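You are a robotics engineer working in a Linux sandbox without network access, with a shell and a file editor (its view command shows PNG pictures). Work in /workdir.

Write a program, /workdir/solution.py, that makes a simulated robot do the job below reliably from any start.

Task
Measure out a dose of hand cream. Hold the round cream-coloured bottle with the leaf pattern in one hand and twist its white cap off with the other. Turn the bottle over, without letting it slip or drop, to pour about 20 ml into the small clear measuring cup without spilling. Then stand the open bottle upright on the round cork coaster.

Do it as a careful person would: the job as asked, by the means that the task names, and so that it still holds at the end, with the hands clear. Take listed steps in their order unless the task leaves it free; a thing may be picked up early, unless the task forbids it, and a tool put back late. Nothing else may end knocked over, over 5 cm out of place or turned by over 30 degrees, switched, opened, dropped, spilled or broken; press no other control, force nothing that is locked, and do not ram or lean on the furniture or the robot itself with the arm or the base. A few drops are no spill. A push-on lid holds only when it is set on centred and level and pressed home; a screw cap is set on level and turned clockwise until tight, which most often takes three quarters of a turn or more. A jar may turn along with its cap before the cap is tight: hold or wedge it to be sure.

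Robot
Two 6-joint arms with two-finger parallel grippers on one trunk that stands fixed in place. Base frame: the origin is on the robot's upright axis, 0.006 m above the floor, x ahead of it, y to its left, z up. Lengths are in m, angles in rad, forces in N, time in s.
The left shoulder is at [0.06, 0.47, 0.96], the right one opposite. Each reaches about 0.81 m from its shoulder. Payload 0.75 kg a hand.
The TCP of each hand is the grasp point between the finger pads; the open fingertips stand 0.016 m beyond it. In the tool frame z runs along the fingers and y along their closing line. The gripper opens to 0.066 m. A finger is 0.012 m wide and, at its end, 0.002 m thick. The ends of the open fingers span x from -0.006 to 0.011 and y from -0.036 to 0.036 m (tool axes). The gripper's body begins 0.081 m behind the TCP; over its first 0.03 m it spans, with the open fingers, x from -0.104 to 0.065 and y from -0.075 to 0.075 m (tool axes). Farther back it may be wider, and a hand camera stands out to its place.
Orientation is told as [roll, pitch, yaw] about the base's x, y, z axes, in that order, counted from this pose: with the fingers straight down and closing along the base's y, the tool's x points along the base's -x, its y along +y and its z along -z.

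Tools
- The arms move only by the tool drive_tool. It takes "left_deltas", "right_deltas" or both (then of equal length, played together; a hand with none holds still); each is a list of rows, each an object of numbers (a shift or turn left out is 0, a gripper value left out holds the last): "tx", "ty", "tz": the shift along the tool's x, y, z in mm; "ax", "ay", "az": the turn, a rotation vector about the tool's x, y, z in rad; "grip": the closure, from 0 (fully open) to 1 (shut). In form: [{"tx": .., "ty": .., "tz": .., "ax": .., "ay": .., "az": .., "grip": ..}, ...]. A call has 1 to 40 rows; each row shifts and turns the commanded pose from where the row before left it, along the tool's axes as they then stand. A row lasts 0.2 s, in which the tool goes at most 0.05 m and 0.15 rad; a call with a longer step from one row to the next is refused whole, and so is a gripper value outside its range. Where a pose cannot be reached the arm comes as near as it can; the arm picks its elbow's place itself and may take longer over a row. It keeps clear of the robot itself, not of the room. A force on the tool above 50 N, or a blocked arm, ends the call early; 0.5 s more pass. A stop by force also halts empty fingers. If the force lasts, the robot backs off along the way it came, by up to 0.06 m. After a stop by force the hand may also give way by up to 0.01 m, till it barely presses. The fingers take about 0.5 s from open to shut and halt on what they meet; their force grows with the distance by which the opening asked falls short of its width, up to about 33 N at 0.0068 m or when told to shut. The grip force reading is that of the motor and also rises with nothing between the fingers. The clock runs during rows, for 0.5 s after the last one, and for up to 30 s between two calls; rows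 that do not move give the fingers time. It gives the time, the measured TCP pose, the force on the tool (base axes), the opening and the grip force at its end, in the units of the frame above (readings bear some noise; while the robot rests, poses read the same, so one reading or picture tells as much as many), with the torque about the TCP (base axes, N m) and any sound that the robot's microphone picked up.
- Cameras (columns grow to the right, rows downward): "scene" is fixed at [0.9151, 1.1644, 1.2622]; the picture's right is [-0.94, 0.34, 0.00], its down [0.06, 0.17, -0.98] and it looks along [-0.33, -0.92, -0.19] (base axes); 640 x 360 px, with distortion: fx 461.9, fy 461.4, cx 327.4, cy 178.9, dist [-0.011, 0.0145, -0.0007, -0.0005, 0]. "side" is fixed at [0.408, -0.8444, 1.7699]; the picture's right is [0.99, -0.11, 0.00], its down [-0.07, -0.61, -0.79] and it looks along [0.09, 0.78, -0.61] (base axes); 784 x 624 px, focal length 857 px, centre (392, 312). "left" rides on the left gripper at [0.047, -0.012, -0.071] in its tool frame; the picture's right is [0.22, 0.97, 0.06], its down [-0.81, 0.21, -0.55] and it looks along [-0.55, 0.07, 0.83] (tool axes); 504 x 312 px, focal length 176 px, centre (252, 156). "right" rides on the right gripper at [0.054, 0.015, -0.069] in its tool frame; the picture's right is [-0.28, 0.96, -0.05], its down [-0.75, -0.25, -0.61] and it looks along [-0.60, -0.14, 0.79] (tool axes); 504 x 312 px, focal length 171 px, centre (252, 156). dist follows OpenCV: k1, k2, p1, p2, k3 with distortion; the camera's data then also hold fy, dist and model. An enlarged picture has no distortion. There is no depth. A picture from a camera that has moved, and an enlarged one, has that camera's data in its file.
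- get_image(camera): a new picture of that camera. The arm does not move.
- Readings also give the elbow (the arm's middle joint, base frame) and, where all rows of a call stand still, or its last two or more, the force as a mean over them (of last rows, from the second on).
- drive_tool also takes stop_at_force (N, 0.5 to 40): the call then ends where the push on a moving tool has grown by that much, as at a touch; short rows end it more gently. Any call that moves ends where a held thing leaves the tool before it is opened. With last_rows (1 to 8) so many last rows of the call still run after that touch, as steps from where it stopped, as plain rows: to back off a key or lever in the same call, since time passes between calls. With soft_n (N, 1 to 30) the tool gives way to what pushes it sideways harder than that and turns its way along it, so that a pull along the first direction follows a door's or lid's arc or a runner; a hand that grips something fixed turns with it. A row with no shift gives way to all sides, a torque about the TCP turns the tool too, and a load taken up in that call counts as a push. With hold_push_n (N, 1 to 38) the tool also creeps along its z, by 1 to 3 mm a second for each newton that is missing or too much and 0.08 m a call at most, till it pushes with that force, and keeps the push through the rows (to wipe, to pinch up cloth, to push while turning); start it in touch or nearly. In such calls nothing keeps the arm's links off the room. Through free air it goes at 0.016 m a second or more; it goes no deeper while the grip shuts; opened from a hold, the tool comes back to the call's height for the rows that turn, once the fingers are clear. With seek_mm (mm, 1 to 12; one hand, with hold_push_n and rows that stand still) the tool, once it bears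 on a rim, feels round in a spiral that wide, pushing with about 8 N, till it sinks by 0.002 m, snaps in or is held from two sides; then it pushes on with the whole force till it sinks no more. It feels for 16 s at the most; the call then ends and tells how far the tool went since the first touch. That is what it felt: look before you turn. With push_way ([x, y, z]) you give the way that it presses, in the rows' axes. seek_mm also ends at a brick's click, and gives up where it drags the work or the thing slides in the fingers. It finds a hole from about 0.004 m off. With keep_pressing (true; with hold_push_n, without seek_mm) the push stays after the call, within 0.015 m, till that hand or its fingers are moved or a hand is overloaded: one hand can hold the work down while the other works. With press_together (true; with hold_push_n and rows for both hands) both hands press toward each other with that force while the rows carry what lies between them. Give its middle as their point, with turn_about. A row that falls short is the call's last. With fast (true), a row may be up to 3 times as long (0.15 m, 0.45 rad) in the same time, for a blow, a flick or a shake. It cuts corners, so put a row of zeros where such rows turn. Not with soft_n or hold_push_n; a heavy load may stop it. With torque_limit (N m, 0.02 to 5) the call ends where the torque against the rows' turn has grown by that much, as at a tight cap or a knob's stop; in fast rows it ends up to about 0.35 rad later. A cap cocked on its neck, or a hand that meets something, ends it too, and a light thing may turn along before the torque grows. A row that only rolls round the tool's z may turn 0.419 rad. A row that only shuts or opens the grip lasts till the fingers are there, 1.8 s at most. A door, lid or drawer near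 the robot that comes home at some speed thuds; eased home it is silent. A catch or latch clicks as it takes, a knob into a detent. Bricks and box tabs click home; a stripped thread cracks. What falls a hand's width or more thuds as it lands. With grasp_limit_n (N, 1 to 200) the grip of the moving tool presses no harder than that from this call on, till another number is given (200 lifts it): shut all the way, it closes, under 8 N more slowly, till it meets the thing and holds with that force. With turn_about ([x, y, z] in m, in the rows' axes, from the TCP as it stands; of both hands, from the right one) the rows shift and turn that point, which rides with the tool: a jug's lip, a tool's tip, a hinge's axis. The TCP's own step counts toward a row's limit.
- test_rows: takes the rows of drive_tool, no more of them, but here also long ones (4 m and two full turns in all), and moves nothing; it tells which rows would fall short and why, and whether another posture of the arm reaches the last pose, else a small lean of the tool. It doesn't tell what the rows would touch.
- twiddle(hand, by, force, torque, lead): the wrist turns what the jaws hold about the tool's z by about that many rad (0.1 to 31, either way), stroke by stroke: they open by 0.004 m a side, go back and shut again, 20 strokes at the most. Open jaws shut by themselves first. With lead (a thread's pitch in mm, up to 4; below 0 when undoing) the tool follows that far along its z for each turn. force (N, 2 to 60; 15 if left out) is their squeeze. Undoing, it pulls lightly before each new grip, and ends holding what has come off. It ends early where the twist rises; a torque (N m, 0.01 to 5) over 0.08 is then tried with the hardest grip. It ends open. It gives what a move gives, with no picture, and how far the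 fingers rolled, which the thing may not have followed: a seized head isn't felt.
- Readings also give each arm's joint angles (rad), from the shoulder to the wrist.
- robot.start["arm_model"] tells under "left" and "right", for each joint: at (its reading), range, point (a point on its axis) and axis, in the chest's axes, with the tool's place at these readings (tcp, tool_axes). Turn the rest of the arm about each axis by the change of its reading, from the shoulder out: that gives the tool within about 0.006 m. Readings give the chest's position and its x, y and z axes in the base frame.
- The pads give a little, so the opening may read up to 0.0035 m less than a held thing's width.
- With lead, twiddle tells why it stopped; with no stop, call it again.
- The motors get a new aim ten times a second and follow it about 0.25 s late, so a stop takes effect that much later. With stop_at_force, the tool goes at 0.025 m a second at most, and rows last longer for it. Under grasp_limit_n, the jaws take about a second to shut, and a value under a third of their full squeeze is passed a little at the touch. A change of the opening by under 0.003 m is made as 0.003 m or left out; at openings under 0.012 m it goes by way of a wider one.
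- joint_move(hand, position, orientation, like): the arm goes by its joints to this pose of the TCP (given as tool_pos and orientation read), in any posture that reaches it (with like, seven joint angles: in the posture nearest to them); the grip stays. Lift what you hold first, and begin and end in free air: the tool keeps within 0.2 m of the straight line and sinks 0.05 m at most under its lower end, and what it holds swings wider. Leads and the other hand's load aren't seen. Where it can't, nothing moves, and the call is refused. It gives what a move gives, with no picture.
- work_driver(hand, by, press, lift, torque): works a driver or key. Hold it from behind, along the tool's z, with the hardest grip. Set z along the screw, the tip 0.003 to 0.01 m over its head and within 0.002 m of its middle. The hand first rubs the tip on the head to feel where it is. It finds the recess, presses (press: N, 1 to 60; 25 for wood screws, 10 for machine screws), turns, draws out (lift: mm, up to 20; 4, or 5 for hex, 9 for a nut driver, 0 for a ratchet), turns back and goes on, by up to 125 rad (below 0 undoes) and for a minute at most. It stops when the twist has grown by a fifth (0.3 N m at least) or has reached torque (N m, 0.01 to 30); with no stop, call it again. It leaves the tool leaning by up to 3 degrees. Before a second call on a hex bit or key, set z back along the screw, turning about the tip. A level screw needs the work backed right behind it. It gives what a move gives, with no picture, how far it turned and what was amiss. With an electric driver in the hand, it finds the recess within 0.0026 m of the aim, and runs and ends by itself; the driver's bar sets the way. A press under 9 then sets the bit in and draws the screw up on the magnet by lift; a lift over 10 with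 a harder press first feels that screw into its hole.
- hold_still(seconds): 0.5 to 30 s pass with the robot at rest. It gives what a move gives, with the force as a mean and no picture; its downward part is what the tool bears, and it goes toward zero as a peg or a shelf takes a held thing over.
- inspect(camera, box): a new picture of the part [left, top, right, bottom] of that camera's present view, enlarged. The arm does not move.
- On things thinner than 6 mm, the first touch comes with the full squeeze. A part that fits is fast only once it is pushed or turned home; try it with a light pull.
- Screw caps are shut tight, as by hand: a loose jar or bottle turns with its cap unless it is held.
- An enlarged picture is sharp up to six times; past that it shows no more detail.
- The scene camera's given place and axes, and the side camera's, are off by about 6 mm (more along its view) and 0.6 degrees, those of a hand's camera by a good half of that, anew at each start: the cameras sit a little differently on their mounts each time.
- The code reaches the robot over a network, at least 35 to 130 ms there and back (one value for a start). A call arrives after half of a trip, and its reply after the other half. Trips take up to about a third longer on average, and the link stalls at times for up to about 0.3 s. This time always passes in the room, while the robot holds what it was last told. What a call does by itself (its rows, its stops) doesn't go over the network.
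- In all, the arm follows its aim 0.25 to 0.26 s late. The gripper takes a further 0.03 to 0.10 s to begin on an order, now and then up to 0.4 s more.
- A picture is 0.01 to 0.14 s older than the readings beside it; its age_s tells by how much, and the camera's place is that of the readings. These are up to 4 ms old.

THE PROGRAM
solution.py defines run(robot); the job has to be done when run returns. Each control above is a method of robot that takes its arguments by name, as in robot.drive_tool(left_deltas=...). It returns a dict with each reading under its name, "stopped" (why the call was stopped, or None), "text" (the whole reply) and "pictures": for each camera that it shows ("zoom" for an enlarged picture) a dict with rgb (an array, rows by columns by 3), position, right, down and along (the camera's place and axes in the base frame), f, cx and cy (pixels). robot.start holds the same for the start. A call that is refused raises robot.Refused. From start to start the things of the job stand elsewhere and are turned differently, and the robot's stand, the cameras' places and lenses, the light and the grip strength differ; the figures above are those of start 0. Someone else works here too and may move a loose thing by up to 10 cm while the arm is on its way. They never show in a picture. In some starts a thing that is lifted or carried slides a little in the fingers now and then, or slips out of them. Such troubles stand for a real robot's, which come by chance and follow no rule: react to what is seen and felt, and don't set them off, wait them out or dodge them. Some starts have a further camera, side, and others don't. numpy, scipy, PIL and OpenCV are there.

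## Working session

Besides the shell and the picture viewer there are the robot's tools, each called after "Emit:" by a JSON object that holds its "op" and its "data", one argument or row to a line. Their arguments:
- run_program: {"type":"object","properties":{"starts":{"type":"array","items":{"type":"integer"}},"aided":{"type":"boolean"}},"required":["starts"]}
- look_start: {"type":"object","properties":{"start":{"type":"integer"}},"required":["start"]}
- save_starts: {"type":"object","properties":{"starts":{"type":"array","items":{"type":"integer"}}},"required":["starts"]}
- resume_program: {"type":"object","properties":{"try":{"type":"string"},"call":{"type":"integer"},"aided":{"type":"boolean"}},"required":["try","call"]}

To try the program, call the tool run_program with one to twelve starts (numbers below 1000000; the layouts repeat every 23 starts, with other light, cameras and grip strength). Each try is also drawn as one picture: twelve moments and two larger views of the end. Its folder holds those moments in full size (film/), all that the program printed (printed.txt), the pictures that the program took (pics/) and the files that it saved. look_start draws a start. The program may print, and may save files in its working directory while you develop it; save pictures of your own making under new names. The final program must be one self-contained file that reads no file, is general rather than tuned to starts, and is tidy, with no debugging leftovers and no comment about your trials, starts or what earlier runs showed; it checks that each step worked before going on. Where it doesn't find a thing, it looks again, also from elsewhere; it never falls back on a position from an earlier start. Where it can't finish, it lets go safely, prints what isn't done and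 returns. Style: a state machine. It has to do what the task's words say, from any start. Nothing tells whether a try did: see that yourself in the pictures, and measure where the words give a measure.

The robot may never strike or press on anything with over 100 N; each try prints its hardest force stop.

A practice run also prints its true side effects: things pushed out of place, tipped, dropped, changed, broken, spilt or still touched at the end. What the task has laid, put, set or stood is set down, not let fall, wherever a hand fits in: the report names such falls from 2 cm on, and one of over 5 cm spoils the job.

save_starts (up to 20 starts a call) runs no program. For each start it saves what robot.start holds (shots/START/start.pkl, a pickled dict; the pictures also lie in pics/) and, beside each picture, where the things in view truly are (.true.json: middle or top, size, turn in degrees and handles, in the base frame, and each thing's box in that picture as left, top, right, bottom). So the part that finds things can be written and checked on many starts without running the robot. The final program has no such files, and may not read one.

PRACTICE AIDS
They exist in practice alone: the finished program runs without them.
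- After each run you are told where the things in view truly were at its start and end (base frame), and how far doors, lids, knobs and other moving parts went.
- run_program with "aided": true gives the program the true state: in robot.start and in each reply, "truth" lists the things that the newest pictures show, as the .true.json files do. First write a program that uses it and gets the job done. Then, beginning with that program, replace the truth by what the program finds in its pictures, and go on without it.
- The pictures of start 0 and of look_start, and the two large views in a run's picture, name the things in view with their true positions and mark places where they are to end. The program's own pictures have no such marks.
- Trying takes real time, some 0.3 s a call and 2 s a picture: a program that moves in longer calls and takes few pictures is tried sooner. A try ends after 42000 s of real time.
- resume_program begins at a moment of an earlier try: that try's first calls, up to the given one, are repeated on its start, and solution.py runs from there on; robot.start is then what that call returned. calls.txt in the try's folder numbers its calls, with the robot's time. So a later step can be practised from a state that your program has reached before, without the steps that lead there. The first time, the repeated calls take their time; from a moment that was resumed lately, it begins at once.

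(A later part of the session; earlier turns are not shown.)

```bash
cd /workdir; ls runs | tail; for s in 2 6 9 13; do echo "=== $s"; grep -v spot runs/017_start$s/printed.txt | cut -c1-220 | tail -70; done
```

```text
012_start1
013_start1
014_start1
015_start1
016_start0
016_start20
017_start13
017_start2
017_start6
017_start9
=== 2
   [71] settle right 0 moves miss [ 0.8  1.1 -0.3]
   [74] grip left 0 -> 0.066
       lid centre=[0.439, 0.039, 1.073] yaw=150.0 tilt=28 foot_top_z=[1.058, 1.089] in tool [-1.2  1.7 55.1]
   [81] grip left 0.25 -> 0.05
       lid centre=[0.439, 0.039, 1.073] yaw=150.0 tilt=28 foot_top_z=[1.058, 1.089] in tool [-0.8  1.8 55. ]
   [82] settle left 0 moves miss [-0.2  0.4 -0.8]
   [83] settle left 0 moves miss [ 0.6 -0.   1.6]
   [84] settle left 0 moves miss [-0.3  0.   0.5]
       bottle centre=[0.464, 0.012, 1.003] yaw=150.0 tilt=28 foot_top_z=[0.911, 1.094] in tool [-0.2 -5.4 83.4]
       lid centre=[0.439, 0.039, 1.073] yaw=150.0 tilt=28 foot_top_z=[1.058, 1.089] in tool [-2.6  0.9  4.6]
   [85] grip left 1 -> 0.0282
       bottle centre=[0.464, 0.012, 1.003] yaw=150.0 tilt=27 foot_top_z=[0.911, 1.094] in tool [-0.1 -5.7 82.9]
       lid centre=[0.439, 0.039, 1.073] yaw=150.0 tilt=27 foot_top_z=[1.058, 1.089] in tool [-2.5  0.6  4.1]
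=== park_cap call 91 t=109.1 wall 403 bottle [0.466 0.012 0.997] true-est [-3.  1.  1.] tilt 27/28 | cup [ 0.759 -0.51   0.907] true-est [-3.  2. -1.] tilt 0/0 | coaster [ 0.561 -0.394  0.882] true-est [-3.  2. -1.] tilt
   [95] settle left 1 moves miss [-1.2  1.5  0.4]
   [96] settle left 1 moves miss [-0.1  1.   0.4]
       lid centre=[0.437, 0.122, 0.894] yaw=-38.0 tilt=10 foot_top_z=[0.883, 0.906] in tool [ 2.8 -0.7  4.6]
   [97] grip left 0.25 -> 0.0498
       lid centre=[0.437, 0.122, 0.887] yaw=-39.0 tilt=0 foot_top_z=[0.879, 0.895] in tool [ 3.5 -0.4 10.3]
       lid centre=[0.437, 0.122, 0.887] yaw=-39.0 tilt=0 foot_top_z=[0.879, 0.895] in tool [ 0.8  0.4 50.7]
   [99] grip left 0 -> 0.066
       lid centre=[0.437, 0.122, 0.887] yaw=-39.0 tilt=0 foot_top_z=[0.879, 0.895] in tool [ 1.9  0.5 51.4]
=== pour call 99 t=133.0 wall 596 bottle [ 0.764 -0.455  1.028] true-est [-3.  3.  4.] tilt 48/48 | cup [ 0.759 -0.51   0.907] true-est [-3.  2. -1.] tilt 0/0 | coaster [ 0.561 -0.394  0.882] true-est [-3.  2. -1.] tilt 
[100] TEXT heard: thud, thud, click, click
   [103] gauge t=138.1 tilt 47.4 mouth [ 22.  -3. 208.] seen 1.00 ml None covered 0.00 wall 620
   [110] settle right 1 moves miss [-0.   0.7  5.3]
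   [112] gauge t=143.9 tilt 93.9 mouth [  0.   0. 107.] seen 0.00 ml None covered 0.00 wall 696
   [113] gauge t=143.9 tilt 93.9 mouth [  0.   0. 107.] seen 0.00 ml None covered 0.00 wall 701
   [114] gauge t=143.9 tilt 93.9 mouth [  0.   0. 107.] seen 0.00 ml None covered 0.00 wall 705
pour: Moved('cup')
=== recover call 115 t=146.0 wall 741 bottle [ 0.753 -0.439  0.977] true-est [-2.  2. -0.] tilt 57/58 | cup [ 0.759 -0.511  0.907] true-est [-3.  3. -1.] tilt 0/0 | coaster [ 0.561 -0.394  0.882] true-est [-3.  2. -1.] t
=== pour call 117 t=146.0 wall 755 bottle [ 0.753 -0.439  0.977] true-est [-2.  2. -0.] tilt 57/58 | cup [ 0.759 -0.511  0.907] true-est [-3.  3. -1.] tilt 0/0 | coaster [ 0.561 -0.394  0.882] true-est [-3.  2. -1.] tilt
   [120] gauge t=147.9 tilt 49.0 mouth [ 23.  -6. 206.] seen 1.00 ml None covered 0.00 wall 791
   [127] settle right 1 moves miss [-0.4 -0.4 -1.3]
   [129] gauge t=153.9 tilt 94.0 mouth [  0.  -1. 107.] seen 0.00 ml None covered 0.00 wall 900
   [130] gauge t=153.9 tilt 94.0 mouth [  0.  -1. 107.] seen 0.00 ml None covered 0.00 wall 905
   [131] gauge t=153.9 tilt 94.0 mouth [  0.  -1. 107.] seen 0.00 ml None covered 0.00 wall 910
pour: Moved('cup')
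=== recover call 132 t=155.9 wall 940 bottle [ 0.753 -0.44   0.984] true-est [-2.  4. -1.] tilt 58/58 | cup [ 0.759 -0.511  0.907] true-est [-3.  3. -1.] tilt 0/0 | coaster [ 0.561 -0.394  0.882] true-est [-3.  2. -1.] t
=== pour call 134 t=155.9 wall 951 bottle [ 0.753 -0.44   0.984] true-est [-2.  4. -1.] tilt 57/58 | cup [ 0.759 -0.511  0.907] true-est [-3.  3. -1.] tilt 0/0 | coaster [ 0.561 -0.395  0.882] true-est [-3.  3. -1.] tilt
   [137] gauge t=157.8 tilt 48.8 mouth [ 22.  -6. 206.] seen 1.00 ml None covered 0.00 wall 985
   [142] settle right 0 moves miss [ 0.  -0.2  1.2]
   [144] gauge t=162.4 tilt 93.9 mouth [  2.  -0. 109.] seen 0.00 ml None covered 0.00 wall 1080
   [145] gauge t=162.4 tilt 93.9 mouth [  2.  -0. 109.] seen 0.00 ml None covered 0.00 wall 1085
   [146] gauge t=162.4 tilt 93.9 mouth [  2.  -0. 109.] seen 0.00 ml None covered 0.00 wall 1090
pour: Moved('cup')
=== recover call 147 t=164.3 wall 1124 bottle [ 0.753 -0.439  0.985] true-est [-2.  3. -1.] tilt 58/58 | cup [ 0.759 -0.511  0.907] true-est [-3.  3. -1.] tilt 0/0 | coaster [ 0.56  -0.395  0.882] true-est [-2.  3. -1.] 
=== pour call 149 t=164.3 wall 1138 bottle [ 0.753 -0.439  0.985] true-est [-2.  3. -1.] tilt 58/58 | cup [ 0.759 -0.511  0.907] true-est [-3.  3. -1.] tilt 0/0 | coaster [ 0.56  -0.395  0.882] true-est [-2.  3. -1.] til
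   [152] gauge t=166.3 tilt 48.7 mouth [ 23.  -5. 207.] seen 1.00 ml None covered 0.00 wall 1181
   [157] settle right 0 moves miss [-0.7  0.5  0.2]
   [159] gauge t=171.1 tilt 94.1 mouth [  1.  -1. 108.] seen 0.00 ml None covered 0.00 wall 1296
   [160] gauge t=171.1 tilt 94.1 mouth [  1.  -1. 108.] seen 0.00 ml None covered 0.00 wall 1302
   [161] gauge t=171.1 tilt 94.1 mouth [  1.  -1. 108.] seen 0.00 ml None covered 0.00 wall 1306
pour: Moved('cup')
=== recover call 162 t=173.1 wall 1336 bottle [ 0.753 -0.44   0.984] true-est [-3.  4. -0.] tilt 58/58 | cup [ 0.759 -0.511  0.907] true-est [-3.  3. -1.] tilt 0/0 | coaster [ 0.56  -0.395  0.882] true-est [-2.  3. -1.] 
=== pour call 164 t=173.1 wall 1348 bottle [ 0.752 -0.44   0.984] true-est [-2.  4. -0.] tilt 57/58 | cup [ 0.759 -0.511  0.907] true-est [-3.  3. -1.] tilt 0/0 | coaster [ 0.56  -0.395  0.882] true-est [-2.  3. -1.] til
   [167] gauge t=175.1 tilt 48.7 mouth [ 22.  -5. 207.] seen 1.00 ml None covered 0.00 wall 1384
pour: Trouble('the dose falls short')
=== recover call 167 t=175.1 wall 1384 bottle [ 0.764 -0.457  1.032] true-est [-3.  6. -1.] tilt 48/49 | cup [ 0.759 -0.511  0.907] true-est [-3.  3. -1.] tilt 0/0 | coaster [ 0.56  -0.395  0.882] true-est [-2.  3. -1.] 
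=== pour call 169 t=175.1 wall 1394 bottle [ 0.764 -0.457  1.032] true-est [-3.  6. -1.] tilt 48/49 | cup [ 0.759 -0.511  0.907] true-est [-3.  3. -1.] tilt 0/0 | coaster [ 0.56  -0.395  0.882] true-est [-2.  3. -1.] til
   [172] gauge t=176.9 tilt 48.7 mouth [ 22.  -5. 207.] seen 1.00 ml None covered 0.00 wall 1402
pour: Trouble('the dose falls short')
=== recover call 172 t=176.9 wall 1402 bottle [ 0.764 -0.457  1.032] true-est [-3.  6. -1.] tilt 48/49 | cup [ 0.759 -0.511  0.907] true-est [-3.  3. -1.] tilt 0/0 | coaster [ 0.56  -0.395  0.882] true-est [-2.  3. -1.] 
=== pour call 174 t=176.9 wall 1405 bottle [ 0.764 -0.457  1.032] true-est [-3.  6. -1.] tilt 48/49 | cup [ 0.759 -0.511  0.907] true-est [-3.  3. -1.] tilt 0/0 | coaster [ 0.56  -0.395  0.882] true-est [-2.  3. -1.] til
   [177] gauge t=178.7 tilt 49.3 mouth [ 24.  -5. 206.] seen 1.00 ml None covered 0.00 wall 1413
pour: Trouble('the dose falls short')
=== give_up call 177 t=178.7 wall 1413 bottle [ 0.765 -0.455  1.031] true-est [-3.  5. -1.] tilt 49/49 | cup [ 0.759 -0.511  0.907] true-est [-3.  3. -1.] tilt 0/0 | coaster [ 0.56  -0.395  0.882] true-est [-2.  3. -1.] 
Not done: pouring the dose, standing the bottle on the coaster.
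=== end 177 178.7 bottle [ 0.765 -0.455  1.031] true-est [-3.  5. -1.] tilt 49/49 | cup [ 0.759 -0.511  0.907] true-est [-3.  3. -1.] tilt 0/0 | coaster [ 0.56  -0.395  0.882] true-est [-2.  3. -1.] tilt 0/0 | cap [0.44 
                                                                                                                                                                                                                            
=== 6
=== uncap call 73 t=63.9 wall 216 bottle [0.688 0.157 0.988] true-est [-2. -4. -4.] tilt 0/1 | cup [0.528 0.139 0.907] true-est [-2. -3. -3.] tilt 0/0 | coaster [0.68  0.291 0.882] true-est [-1. -5. -3.] tilt 0/0
   [76] settle left 0 moves miss [ 1.6  0.4 -1.1]
   [79] grip right 0 -> 0.066
       lid centre=[0.434, -0.041, 1.067] yaw=34.0 tilt=28 foot_top_z=[1.052, 1.082] in tool [-2.6  1.5 57.3]
   [86] grip right 0.25 -> 0.05
       lid centre=[0.434, -0.041, 1.067] yaw=34.0 tilt=28 foot_top_z=[1.052, 1.082] in tool [-2.2  1.3 56.6]
   [87] settle right 0 moves miss [ 0.  -0.3  0.6]
   [88] settle right 0 moves miss [ 0.5  0.2 -1. ]
   [89] settle right 0 moves miss [-1.1  0.   1.9]
       bottle centre=[0.46, -0.014, 0.997] yaw=34.0 tilt=28 foot_top_z=[0.906, 1.087] in tool [-2.8  2.7 85.4]
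       lid centre=[0.434, -0.041, 1.067] yaw=34.0 tilt=28 foot_top_z=[1.052, 1.082] in tool [-2.4 -0.6  6.1]
   [90] grip right 1 -> 0.028
       bottle centre=[0.46, -0.014, 0.994] yaw=34.0 tilt=28 foot_top_z=[0.904, 1.085] in tool [-3.6  2.6 86. ]
       lid centre=[0.435, -0.041, 1.065] yaw=34.0 tilt=28 foot_top_z=[1.049, 1.08] in tool [-2.4  0.2  6.1]
=== park_cap call 95 t=105.1 wall 397 bottle [ 0.46  -0.012  0.994] true-est [ 0. -2. -3.] tilt 29/28 | cup [0.527 0.139 0.907] true-est [-1. -3. -3.] tilt 0/0 | coaster [0.68  0.29  0.882] true-est [-1. -4. -3.] tilt 0/
   [99] settle right 1 moves miss [-2.7  0.1  2.2]
   [100] settle right 1 moves miss [-0.4 -0.3  0.8]
       lid centre=[0.457, -0.163, 0.89] yaw=-169.0 tilt=9 foot_top_z=[0.879, 0.901] in tool [ 3.4 -0.3  6.9]
   [101] grip right 0.25 -> 0.0498
       lid centre=[0.46, -0.162, 0.884] yaw=-178.0 tilt=0 foot_top_z=[0.876, 0.892] in tool [ 1.2 -1.6 13.2]
       lid centre=[0.46, -0.162, 0.884] yaw=-178.0 tilt=0 foot_top_z=[0.876, 0.892] in tool [ 1.4 -2.3 55.7]
   [103] grip right 0 -> 0.066
       lid centre=[0.46, -0.162, 0.884] yaw=-178.0 tilt=0 foot_top_z=[0.876, 0.892] in tool [ 1.3 -2.3 55.9]
=== pour call 103 t=127.2 wall 551 bottle [0.468 0.082 1.018] true-est [ 2. -0. -3.] tilt 46/45 | cup [0.527 0.139 0.907] true-est [-1. -3. -3.] tilt 0/0 | coaster [0.68  0.29  0.882] true-est [-1. -4. -3.] tilt 0/0 | ca
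   [107] gauge t=132.8 tilt 44.4 mouth [ -5. -30. 192.] seen 1.00 ml None covered 0.00 wall 576
   [114] settle left 0 moves miss [-3.1 -0.9  4.2]
   [116] gauge t=137.8 tilt 93.9 mouth [  0.  -1. 110.] seen 0.00 ml None covered 0.00 wall 656
   [117] gauge t=137.8 tilt 93.9 mouth [  0.  -1. 110.] seen 0.00 ml None covered 0.00 wall 661
   [118] gauge t=137.8 tilt 93.9 mouth [  0.  -1. 110.] seen 0.00 ml None covered 0.00 wall 667
pour: Moved('cup')
=== recover call 119 t=139.8 wall 700 bottle [0.476 0.09  0.986] true-est [-0. -2. -1.] tilt 58/58 | cup [0.526 0.138 0.906] true-est [-0. -2. -2.] tilt 0/0 | coaster [0.679 0.29  0.881] true-est [-0. -4. -2.] tilt 0/0 |
=== pour call 124 t=139.8 wall 721 bottle [0.476 0.089 0.986] true-est [ 0. -1. -1.] tilt 58/58 | cup [0.526 0.138 0.907] true-est [-0. -2. -3.] tilt 0/0 | coaster [0.679 0.29  0.882] true-est [-0. -4. -3.] tilt 0/0 | ca
   [127] gauge t=142.4 tilt 45.5 mouth [ -2. -32. 192.] seen 0.97 ml None covered 0.00 wall 768
   [134] settle left 0 moves miss [-0.4 -0.3 -0.9]
   [136] gauge t=147.3 tilt 94.2 mouth [ -0.  -1. 106.] seen 0.00 ml None covered 0.00 wall 864
   [137] gauge t=147.3 tilt 94.2 mouth [ -0.  -1. 106.] seen 0.00 ml None covered 0.00 wall 875
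   [138] gauge t=147.3 tilt 94.2 mouth [ -0.  -1. 106.] seen 0.00 ml None covered 0.00 wall 881
pour: Moved('cup')
=== recover call 139 t=149.5 wall 916 bottle [0.476 0.089 0.985] true-est [ 1. -1. -2.] tilt 58/59 | cup [0.527 0.139 0.907] true-est [-1. -3. -3.] tilt 0/0 | coaster [0.68  0.29  0.882] true-est [-1. -4. -3.] tilt 0/0 |
=== pour call 144 t=149.5 wall 931 bottle [0.476 0.089 0.986] true-est [ 0. -1. -3.] tilt 58/58 | cup [0.526 0.138 0.908] true-est [-0. -2. -4.] tilt 0/0 | coaster [0.68  0.29  0.883] true-est [-1. -4. -4.] tilt 0/0 | ca
   [147] gauge t=152.2 tilt 45.8 mouth [ -3. -30. 191.] seen 1.00 ml None covered 0.00 wall 970
   [154] settle left 0 moves miss [-0.9  0.3 -1.2]
   [156] gauge t=157.0 tilt 93.6 mouth [  0.   0. 108.] seen 0.00 ml None covered 0.00 wall 1074
   [157] gauge t=157.0 tilt 93.6 mouth [  0.   0. 108.] seen 0.00 ml None covered 0.00 wall 1080
   [158] gauge t=157.0 tilt 93.6 mouth [  0.   0. 108.] seen 0.00 ml None covered 0.00 wall 1089
pour: Moved('cup')
=== recover call 159 t=159.0 wall 1132 bottle [0.476 0.09  0.986] true-est [-1. -1. -3.] tilt 58/59 | cup [0.527 0.139 0.908] true-est [-1. -3. -4.] tilt 0/0 | coaster [0.68  0.29  0.883] true-est [-1. -4. -4.] tilt 0/0 
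=== pour call 164 t=159.0 wall 1155 bottle [0.476 0.09  0.986] true-est [-1. -1. -3.] tilt 58/58 | cup [0.527 0.139 0.909] true-est [-1. -3. -5.] tilt 0/0 | coaster [0.68  0.29  0.884] true-est [-1. -4. -5.] tilt 0/0 | c
   [167] gauge t=161.6 tilt 45.6 mouth [ -2. -31. 191.] seen 1.00 ml None covered 0.00 wall 1204
   [174] settle left 0 moves miss [ 0.7 -0.5  0.2]
   [176] gauge t=166.8 tilt 93.7 mouth [  0.   0. 106.] seen 0.00 ml None covered 0.00 wall 1323
   [177] gauge t=166.8 tilt 93.7 mouth [  0.   0. 106.] seen 0.00 ml None covered 0.00 wall 1328
   [178] gauge t=166.8 tilt 93.7 mouth [  0.   0. 106.] seen 0.00 ml None covered 0.00 wall 1334
pour: Moved('cup')
=== recover call 179 t=168.6 wall 1370 bottle [0.476 0.09  0.987] true-est [ 1. -1. -3.] tilt 59/59 | cup [0.527 0.139 0.909] true-est [-1. -3. -5.] tilt 0/0 | coaster [0.68  0.29  0.884] true-est [-1. -4. -5.] tilt 0/0 
=== pour call 184 t=168.6 wall 1393 bottle [0.476 0.089 0.987] true-est [ 1. -0. -3.] tilt 58/58 | cup [0.527 0.139 0.909] true-est [-1. -3. -5.] tilt 0/0 | coaster [0.68  0.29  0.884] true-est [-1. -4. -5.] tilt 0/0 | c
   [187] gauge t=171.3 tilt 45.2 mouth [ -3. -32. 192.] seen 1.00 ml None covered 0.00 wall 1434
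pour: Trouble('the dose falls short')
=== recover call 187 t=171.3 wall 1434 bottle [0.469 0.081 1.016] true-est [ 1. -1. -3.] tilt 45/45 | cup [0.527 0.139 0.909] true-est [-1. -3. -5.] tilt 0/0 | coaster [0.68  0.29  0.884] true-est [-1. -4. -5.] tilt 0/0 
=== pour call 191 t=171.3 wall 1441 bottle [0.469 0.081 1.016] true-est [ 1. -1. -3.] tilt 45/45 | cup [0.527 0.139 0.909] true-est [-1. -3. -5.] tilt 0/0 | coaster [0.68  0.29  0.884] true-est [-1. -4. -5.] tilt 0/0 | c
   [194] gauge t=174.1 tilt 46.0 mouth [ -3. -32. 189.] seen 1.00 ml None covered 0.00 wall 1449
pour: Trouble('the dose falls short')
=== recover call 194 t=174.1 wall 1449 bottle [0.469 0.08  1.014] true-est [ 1. -1. -3.] tilt 46/46 | cup [0.527 0.139 0.909] true-est [-1. -3. -5.] tilt 0/0 | coaster [0.68  0.29  0.884] true-est [-1. -4. -5.] tilt 0/0 
=== pour call 198 t=174.1 wall 1455 bottle [0.469 0.08  1.014] true-est [ 1. -1. -3.] tilt 46/46 | cup [0.527 0.139 0.909] true-est [-1. -3. -5.] tilt 0/0 | coaster [0.68  0.29  0.884] true-est [-1. -4. -5.] tilt 0/0 | c
   [201] gauge t=176.4 tilt 45.6 mouth [ -1. -30. 189.] seen 1.00 ml None covered 0.00 wall 1463
pour: Trouble('the dose falls short')
=== give_up call 201 t=176.4 wall 1463 bottle [0.471 0.082 1.013] true-est [ 1. -0. -2.] tilt 45/46 | cup [0.526 0.138 0.909] true-est [-0. -2. -5.] tilt 0/0 | coaster [0.68  0.29  0.884] true-est [-1. -4. -5.] tilt 0/0 
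< truncated lines 151-159 >
...] grip right 0.25 -> 0.05
       lid centre=[0.434, -0.036, 1.069] yaw=106.0 tilt=28 foot_top_z=[1.052, 1.086] in tool [-2.7 -4.7 57.1]
   [86] settle right 0 moves miss [ 0.  -0.5 -2.6]
   [87] settle right 0 moves miss [ 0.5 -0.2  0.9]
   [88] settle right 0 moves miss [ 0.1 -0.1 -0.2]
       bottle centre=[0.459, -0.008, 0.999] yaw=106.0 tilt=28 foot_top_z=[0.905, 1.093] in tool [-4.4 -5.4 87.5]
       lid centre=[0.434, -0.036, 1.069] yaw=106.0 tilt=28 foot_top_z=[1.052, 1.086] in tool [-4.1 -4.8  8. ]
   [89] grip right 1 -> 0.0284
       bottle centre=[0.459, -0.008, 0.999] yaw=106.0 tilt=28 foot_top_z=[0.905, 1.093] in tool [-5.  -5.4 87.5]
       lid centre=[0.435, -0.036, 1.069] yaw=106.0 tilt=28 foot_top_z=[1.052, 1.086] in tool [-4.2 -4.   8.4]
=== park_cap call 95 t=95.1 wall 355 bottle [ 0.465 -0.007  1.001] true-est [-5. -1. -4.] tilt 28/28 | cup [ 0.578 -0.041  0.908] true-est [-6. -2. -4.] tilt 0/0 | coaster [0.69  0.079 0.883] true-est [-5. -2. -4.] tilt 
   [99] settle right 1 moves miss [-4.3 -2.4 -2.4]
   [100] settle right 1 moves miss [ 0.3 -0.1  0. ]
       lid centre=[0.474, -0.262, 0.89] yaw=-115.0 tilt=5 foot_top_z=[0.88, 0.9] in tool [5.3 0.9 9.4]
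   [101] grip right 0.25 -> 0.0494
       lid centre=[0.474, -0.262, 0.884] yaw=-116.0 tilt=0 foot_top_z=[0.876, 0.892] in tool [ 6.4  1.6 14.4]
       lid centre=[0.474, -0.262, 0.884] yaw=-116.0 tilt=0 foot_top_z=[0.876, 0.892] in tool [ 6.4  3.  56.6]
   [103] grip right 0 -> 0.066
       lid centre=[0.474, -0.262, 0.884] yaw=-116.0 tilt=0 foot_top_z=[0.876, 0.892] in tool [ 6.5  3.1 57.3]
=== pour call 103 t=116.0 wall 503 bottle [ 0.536 -0.082  1.032] true-est [-6. -1. -2.] tilt 50/50 | cup [ 0.578 -0.041  0.908] true-est [-6. -2. -4.] tilt 0/0 | coaster [0.69  0.079 0.883] true-est [-5. -2. -4.] tilt 0/
   [107] gauge t=121.2 tilt 49.2 mouth [ 13.  -7. 206.] seen 1.00 ml None covered 0.03 wall 526
   [114] settle left 0 moves miss [-1.1 -0.3  2.2]
   [116] gauge t=125.8 tilt 94.1 mouth [ -0.  -1. 105.] seen 0.00 ml None covered 0.00 wall 607
   [117] gauge t=125.8 tilt 94.1 mouth [ -1.  -1. 105.] seen 0.00 ml None covered 0.00 wall 611
   [118] gauge t=125.8 tilt 94.1 mouth [ -1.  -1. 105.] seen 0.00 ml None covered 0.00 wall 614
pour: Moved('cup')
=== recover call 119 t=127.5 wall 650 bottle [ 0.525 -0.086  0.979] true-est [-7.  0. -4.] tilt 57/58 | cup [ 0.579 -0.043  0.908] true-est [-7. -0. -4.] tilt 0/0 | coaster [0.692 0.078 0.883] true-est [-7. -1. -4.] tilt
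=== pour call 125 t=127.5 wall 670 bottle [ 0.525 -0.086  0.979] true-est [-7.  0. -4.] tilt 57/58 | cup [ 0.579 -0.043  0.908] true-est [-7. -0. -4.] tilt 0/0 | coaster [0.692 0.078 0.883] true-est [-7. -1. -4.] tilt 0/
   [128] gauge t=129.5 tilt 50.7 mouth [ 13. -11. 206.] seen 1.00 ml None covered 0.02 wall 680
   [136] settle left 1 moves miss [-1.5 -2.6  1.9]
   [138] gauge t=134.4 tilt 93.8 mouth [ -0.   0. 109.] seen 0.00 ml None covered 0.00 wall 750
   [139] gauge t=134.4 tilt 93.7 mouth [ -0.   0. 109.] seen 0.00 ml None covered 0.00 wall 754
   [140] gauge t=134.4 tilt 93.7 mouth [ -0.   0. 109.] seen 0.00 ml None covered 0.00 wall 758
pour: Moved('cup')
=== recover call 141 t=136.1 wall 795 bottle [ 0.525 -0.087  0.985] true-est [-5.  1. -4.] tilt 57/58 | cup [ 0.579 -0.043  0.908] true-est [-7. -0. -4.] tilt 0/0 | coaster [0.692 0.078 0.883] true-est [-7. -1. -4.] tilt
=== pour call 147 t=136.1 wall 816 bottle [ 0.525 -0.087  0.985] true-est [-5.  1. -4.] tilt 57/58 | cup [ 0.579 -0.043  0.908] true-est [-7. -0. -4.] tilt 0/0 | coaster [0.692 0.078 0.883] true-est [-7. -1. -4.] tilt 0/
   [150] gauge t=138.1 tilt 50.4 mouth [ 15. -12. 206.] seen 1.00 ml None covered 0.00 wall 840
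   [157] settle left 0 moves miss [0.6 2.3 0.9]
   [159] gauge t=142.4 tilt 93.9 mouth [  2.   3. 108.] seen 0.00 ml None covered 0.00 wall 945
   [160] gauge t=142.4 tilt 94.0 mouth [  2.   3. 108.] seen 0.00 ml None covered 0.00 wall 949
   [161] gauge t=142.4 tilt 94.0 mouth [  2.   3. 107.] seen 0.00 ml None covered 0.00 wall 953
pour: Moved('cup')
=== recover call 162 t=144.2 wall 984 bottle [ 0.525 -0.085  0.984] true-est [-10.  -1.  -4.] tilt 57/58 | cup [ 0.579 -0.042  0.908] true-est [-7. -1. -4.] tilt 0/0 | coaster [0.692 0.078 0.883] true-est [-7. -1. -4.] t
=== pour call 168 t=144.2 wall 1001 bottle [ 0.524 -0.086  0.984] true-est [-9. -0. -4.] tilt 57/58 | cup [ 0.579 -0.042  0.908] true-est [-7. -1. -4.] tilt 0/0 | coaster [0.692 0.078 0.883] true-est [-7. -1. -4.] tilt 0
   [171] gauge t=146.2 tilt 50.9 mouth [ 16. -10. 207.] seen 1.00 ml None covered 0.00 wall 1012
   [178] settle left 0 moves miss [1.6 2.6 0.7]
   [180] gauge t=150.5 tilt 94.2 mouth [  2.   2. 108.] seen 0.00 ml None covered 0.00 wall 1076
   [181] gauge t=150.5 tilt 94.2 mouth [  2.   2. 108.] seen 0.00 ml None covered 0.00 wall 1080
   [182] gauge t=150.5 tilt 94.2 mouth [  1.   2. 108.] seen 0.00 ml None covered 0.00 wall 1084
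pour: Moved('cup')
=== recover call 183 t=152.2 wall 1123 bottle [ 0.523 -0.085  0.985] true-est [-7. -0. -5.] tilt 57/58 | cup [ 0.579 -0.042  0.908] true-est [-7. -1. -4.] tilt 0/0 | coaster [0.692 0.078 0.883] true-est [-7. -1. -4.] til
=== pour call 189 t=152.2 wall 1148 bottle [ 0.523 -0.085  0.984] true-est [-7. -0. -4.] tilt 57/58 | cup [ 0.579 -0.042  0.908] true-est [-7. -1. -4.] tilt 0/0 | coaster [0.692 0.078 0.883] true-est [-7. -1. -4.] tilt 0
   [192] gauge t=154.2 tilt 50.5 mouth [ 15.  -9. 208.] seen 1.00 ml None covered 0.00 wall 1173
pour: Trouble('the dose falls short')
=== recover call 192 t=154.2 wall 1173 bottle [ 0.539 -0.086  1.037] true-est [-9. -0. -5.] tilt 49/50 | cup [ 0.579 -0.042  0.908] true-est [-7. -1. -4.] tilt 0/0 | coaster [0.692 0.078 0.883] true-est [-7. -1. -4.] til
=== pour call 196 t=154.2 wall 1193 bottle [ 0.539 -0.086  1.037] true-est [-9.  0. -5.] tilt 49/51 | cup [ 0.579 -0.042  0.908] true-est [-7. -1. -4.] tilt 0/0 | coaster [0.692 0.078 0.883] true-est [-7. -1. -4.] tilt 0
   [199] gauge t=156.0 tilt 50.9 mouth [ 16. -11. 207.] seen 1.00 ml None covered 0.00 wall 1214
pour: Trouble('the dose falls short')
=== recover call 199 t=156.0 wall 1214 bottle [ 0.54  -0.087  1.036] true-est [-9. -0. -5.] tilt 50/51 | cup [ 0.579 -0.042  0.908] true-est [-7. -1. -4.] tilt 0/0 | coaster [0.692 0.078 0.883] true-est [-7. -1. -4.] til
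=== pour call 203 t=156.0 wall 1220 bottle [ 0.54  -0.087  1.036] true-est [-9. -0. -5.] tilt 50/51 | cup [ 0.579 -0.042  0.908] true-est [-7. -1. -4.] tilt 0/0 | coaster [0.692 0.078 0.883] true-est [-7. -1. -4.] tilt 0
   [206] gauge t=158.1 tilt 50.8 mouth [ 15.  -9. 208.] seen 1.00 ml None covered 0.18 wall 1230
pour: Trouble('the dose falls short')
=== give_up call 206 t=158.1 wall 1230 bottle [ 0.539 -0.085  1.036] true-est [-9. -1. -5.] tilt 50/51 | cup [ 0.579 -0.042  0.908] true-est [-7. -1. -4.] tilt 0/0 | coaster [0.692 0.078 0.883] true-est [-7. -1. -4.] til
Not done: pouring the dose, standing the bottle on the coaster.
=== end 206 158.1 bottle [ 0.539 -0.085  1.036] true-est [-9. -1. -5.] tilt 50/51 | cup [ 0.579 -0.042  0.908] true-est [-7. -1. -4.] tilt 0/0 | coaster [0.692 0.078 0.883] true-est [-7. -1. -4.] tilt 0/0 | cap [ 0.48  -
                                                                                                                                                                                                                            
=== 13
   [85] grip left 1 -> 0.0287
       bottle centre=[0.464, 0.012, 1.007] yaw=-98.0 tilt=28 foot_top_z=[0.913, 1.101] in tool [ 3.6 -4.4 81.9]
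       lid centre=[0.438, 0.038, 1.077] yaw=-98.0 tilt=28 foot_top_z=[1.061, 1.094] in tool [2.6 0.3 3. ]
=== park_cap call 91 t=93.3 wall 353 bottle [0.462 0.012 1.003] true-est [-0.  0.  2.] tilt 28/28 | cup [ 0.569 -0.21   0.908] true-est [-2.  0.  1.] tilt 0/0 | coaster [0.718 0.139 0.883] true-est [-0. -0.  1.] tilt 0/0
   [95] settle left 1 moves miss [-1.7  1.6 -3. ]
   [96] settle left 1 moves miss [-0.6  0.3  0.3]
       lid centre=[0.438, 0.163, 0.898] yaw=80.0 tilt=8 foot_top_z=[0.887, 0.909] in tool [2.7 0.5 1.5]
   [97] grip left 0.25 -> 0.0496
       lid centre=[0.439, 0.161, 0.89] yaw=81.0 tilt=0 foot_top_z=[0.882, 0.898] in tool [ 1.3 -0.3  7.8]
       lid centre=[0.439, 0.161, 0.89] yaw=81.0 tilt=0 foot_top_z=[0.882, 0.898] in tool [-0.1 -0.2 49.8]
   [99] grip left 0 -> 0.0659
       lid centre=[0.439, 0.161, 0.89] yaw=81.0 tilt=0 foot_top_z=[0.882, 0.898] in tool [ 1.1 -0.3 52.1]
=== pour call 99 t=114.4 wall 509 bottle [ 0.532 -0.166  1.028] true-est [-1. -0.  2.] tilt 50/50 | cup [ 0.569 -0.21   0.908] true-est [-2.  0.  1.] tilt 0/0 | coaster [0.718 0.139 0.883] true-est [-0. -0.  1.] tilt 0/0
   [103] gauge t=119.4 tilt 49.1 mouth [ 11.   3. 207.] seen 0.99 ml None covered 0.01 wall 534
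   [110] settle right 0 moves miss [ 1.6 -1.1  0. ]
   [112] gauge t=123.6 tilt 93.9 mouth [ -0.  -0. 107.] seen 0.00 ml None covered 0.00 wall 616
   [113] gauge t=123.6 tilt 93.9 mouth [ -0.  -0. 107.] seen 0.00 ml None covered 0.00 wall 620
   [114] gauge t=123.6 tilt 93.9 mouth [ -0.  -0. 106.] seen 0.00 ml None covered 0.00 wall 624
pour: Moved('cup')
=== recover call 115 t=125.5 wall 674 bottle [ 0.528 -0.153  0.99 ] true-est [-0. -1.  3.] tilt 58/58 | cup [ 0.568 -0.21   0.908] true-est [-1.  0.  1.] tilt 0/0 | coaster [0.718 0.14  0.883] true-est [-0. -1.  1.] tilt
=== pour call 118 t=125.5 wall 685 bottle [ 0.527 -0.153  0.99 ] true-est [ 1. -1.  3.] tilt 58/58 | cup [ 0.568 -0.21   0.908] true-est [-1. -0.  1.] tilt 0/0 | coaster [0.718 0.14  0.883] true-est [-0. -1.  1.] tilt 0/
   [121] gauge t=127.3 tilt 49.5 mouth [  8.   4. 203.] seen 0.99 ml None covered 0.01 wall 712
   [127] settle right 1 moves miss [-0.4  0.8  1.5]
   [129] gauge t=132.3 tilt 94.0 mouth [  0.   1. 107.] seen 0.00 ml None covered 0.00 wall 829
   [130] gauge t=132.3 tilt 94.0 mouth [  0.   1. 107.] seen 0.00 ml None covered 0.00 wall 832
   [131] gauge t=132.3 tilt 94.0 mouth [  0.   1. 107.] seen 0.00 ml None covered 0.00 wall 837
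pour: Moved('cup')
=== recover call 132 t=134.0 wall 878 bottle [ 0.528 -0.151  0.986] true-est [-1.  1.  4.] tilt 59/58 | cup [ 0.568 -0.21   0.907] true-est [-1.  0.  2.] tilt 0/0 | coaster [0.718 0.14  0.883] true-est [ 0. -1.  1.] tilt
=== pour call 136 t=134.0 wall 896 bottle [ 0.527 -0.152  0.987] true-est [-1.  2.  3.] tilt 59/58 | cup [ 0.568 -0.21   0.908] true-est [-1. -0.  1.] tilt 0/0 | coaster [0.718 0.14  0.883] true-est [ 0. -1.  1.] tilt 0/
   [139] gauge t=136.2 tilt 49.0 mouth [  8.   1. 202.] seen 0.99 ml None covered 0.00 wall 932
   [146] settle right 0 moves miss [ 1.7 -2.1 -0.2]
   [148] gauge t=140.9 tilt 93.9 mouth [ -1.  -0. 107.] seen 0.00 ml None covered 0.00 wall 1039
   [149] gauge t=140.9 tilt 93.9 mouth [ -1.  -0. 107.] seen 0.00 ml None covered 0.00 wall 1042
   [150] gauge t=140.9 tilt 93.9 mouth [ -1.  -0. 107.] seen 0.00 ml None covered 0.00 wall 1046
pour: Moved('cup')
=== recover call 151 t=142.7 wall 1088 bottle [ 0.529 -0.153  0.986] true-est [-1. -0.  3.] tilt 58/58 | cup [ 0.568 -0.21   0.907] true-est [-1.  0.  2.] tilt 0/0 | coaster [0.718 0.14  0.882] true-est [ 0. -1.  2.] til
=== pour call 154 t=142.7 wall 1101 bottle [ 0.529 -0.153  0.986] true-est [ 0. -1.  3.] tilt 58/58 | cup [ 0.568 -0.21   0.907] true-est [-1.  0.  2.] tilt 0/0 | coaster [0.718 0.14  0.882] true-est [ 0. -1.  2.] tilt 0
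   [157] gauge t=144.6 tilt 49.1 mouth [  8.   2. 201.] seen 0.99 ml None covered 0.01 wall 1138
   [164] settle right 0 moves miss [-0.2  1.4  0.1]
   [166] gauge t=149.1 tilt 94.1 mouth [  0.   0. 108.] seen 0.00 ml None covered 0.00 wall 1263
   [167] gauge t=149.1 tilt 94.1 mouth [  0.   0. 108.] seen 0.00 ml None covered 0.00 wall 1267
   [168] gauge t=149.1 tilt 94.1 mouth [  0.   0. 108.] seen 0.00 ml None covered 0.00 wall 1271
pour: Moved('cup')
=== recover call 169 t=150.8 wall 1315 bottle [ 0.528 -0.152  0.984] true-est [-1.  2.  4.] tilt 59/58 | cup [ 0.567 -0.21   0.907] true-est [-0.  0.  2.] tilt 0/0 | coaster [0.718 0.14  0.882] true-est [ 0. -1.  2.] til
=== pour call 173 t=150.8 wall 1332 bottle [ 0.527 -0.152  0.984] true-est [-0.  2.  4.] tilt 59/58 | cup [ 0.567 -0.21   0.907] true-est [-0.  0.  2.] tilt 0/0 | coaster [0.718 0.14  0.882] true-est [ 0. -1.  2.] tilt 0
   [176] gauge t=152.8 tilt 48.7 mouth [  9.   2. 202.] seen 1.00 ml 51.7 covered 0.98 wall 1362
The cup holds 51.7 ml.
=== hand_over call 176 t=152.8 wall 1362 bottle [ 0.533 -0.166  1.026] true-est [-2.  4.  4.] tilt 49/49 | cup [ 0.567 -0.211  0.907] true-est [-0.  1.  2.] tilt 0/0 | coaster [0.718 0.139 0.882] true-est [ 0. -0.  2.] t
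   [180] settle right 1 moves miss [ 0.8 -0.4  2.5]
   [181] settle right 1 moves miss [0.1 1.2 0.9]
       bottle centre=[0.582, -0.001, 0.966] yaw=-109.0 tilt=0 foot_top_z=[0.882, 1.05] in tool [1.7 0.2 2.6]
   [185] grip right 0 -> 0.0657
       bottle centre=[0.581, -0.001, 0.966] yaw=-109.0 tilt=0 foot_top_z=[0.882, 1.05] in tool [1.8 0.9 1.9]
=== pick_up call 187 t=171.1 wall 1505 bottle [0.582 0.    0.963] true-est [-1. -1.  3.] tilt 0/0 | cup [ 0.567 -0.211  0.907] true-est [-0.  1.  2.] tilt 0/0 | coaster [0.718 0.139 0.882] true-est [ 0. -0.  2.] tilt 0/0
   [191] settle left 0 moves miss [-0.6 -1.2  1.3]
   [193] settle left 0 moves miss [-0.4 -1.6  2.1]
   [194] settle left 0 moves miss [-0.9 -0.7  2. ]
   [195] settle left 0 moves miss [-1.3 -0.1  1.5]
       bottle centre=[0.581, -0.001, 0.966] yaw=-109.0 tilt=0 foot_top_z=[0.882, 1.05] in tool [-0.4 -1.7  2.5]
   [196] grip left 1 -> 0.0549
       bottle centre=[0.582, -0.001, 0.966] yaw=-109.0 tilt=0 foot_top_z=[0.882, 1.05] in tool [-0.6 -0.8  2.9]
=== stand call 197 t=185.1 wall 1567 bottle [ 0.582 -0.001  0.989] true-est [ 0. -0.  2.] tilt 0/1 | cup [ 0.568 -0.211  0.906] true-est [-1.  1.  3.] tilt 0/0 | coaster [0.718 0.139 0.881] true-est [ 0. -0.  3.] tilt 0/
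   [205] settle left 1 moves miss [-1.3 -2.1  0.7]
   [206] settle left 1 moves miss [-1.1 -1.9  1.3]
       bottle centre=[0.72, 0.141, 0.971] yaw=-93.0 tilt=1 foot_top_z=[0.886, 1.056] in tool [ 0.6 -0.8  2.9]
   [210] grip left 0 -> 0.0657
       bottle centre=[0.72, 0.14, 0.97] yaw=-92.0 tilt=0 foot_top_z=[0.886, 1.054] in tool [ 1.7 -1.6  3.4]
=== check call 212 t=204.0 wall 1631 bottle [0.721 0.14  0.968] true-est [-1. -0.  2.] tilt 0/0 | cup [ 0.568 -0.211  0.907] true-est [-1.  1.  2.] tilt 0/0 | coaster [0.718 0.139 0.882] true-est [ 2. -0.  2.] tilt 0/0 |
=== end 216 204.0 bottle [0.72  0.14  0.968] true-est [-0. -0.  2.] tilt 0/0 | cup [ 0.568 -0.211  0.907] true-est [-1.  1.  2.] tilt 0/0 | coaster [0.718 0.139 0.882] true-est [ 2. -0.  2.] tilt 0/0 | cap [0.44  0.16  0
                                                                                                                                                                                                                            
```

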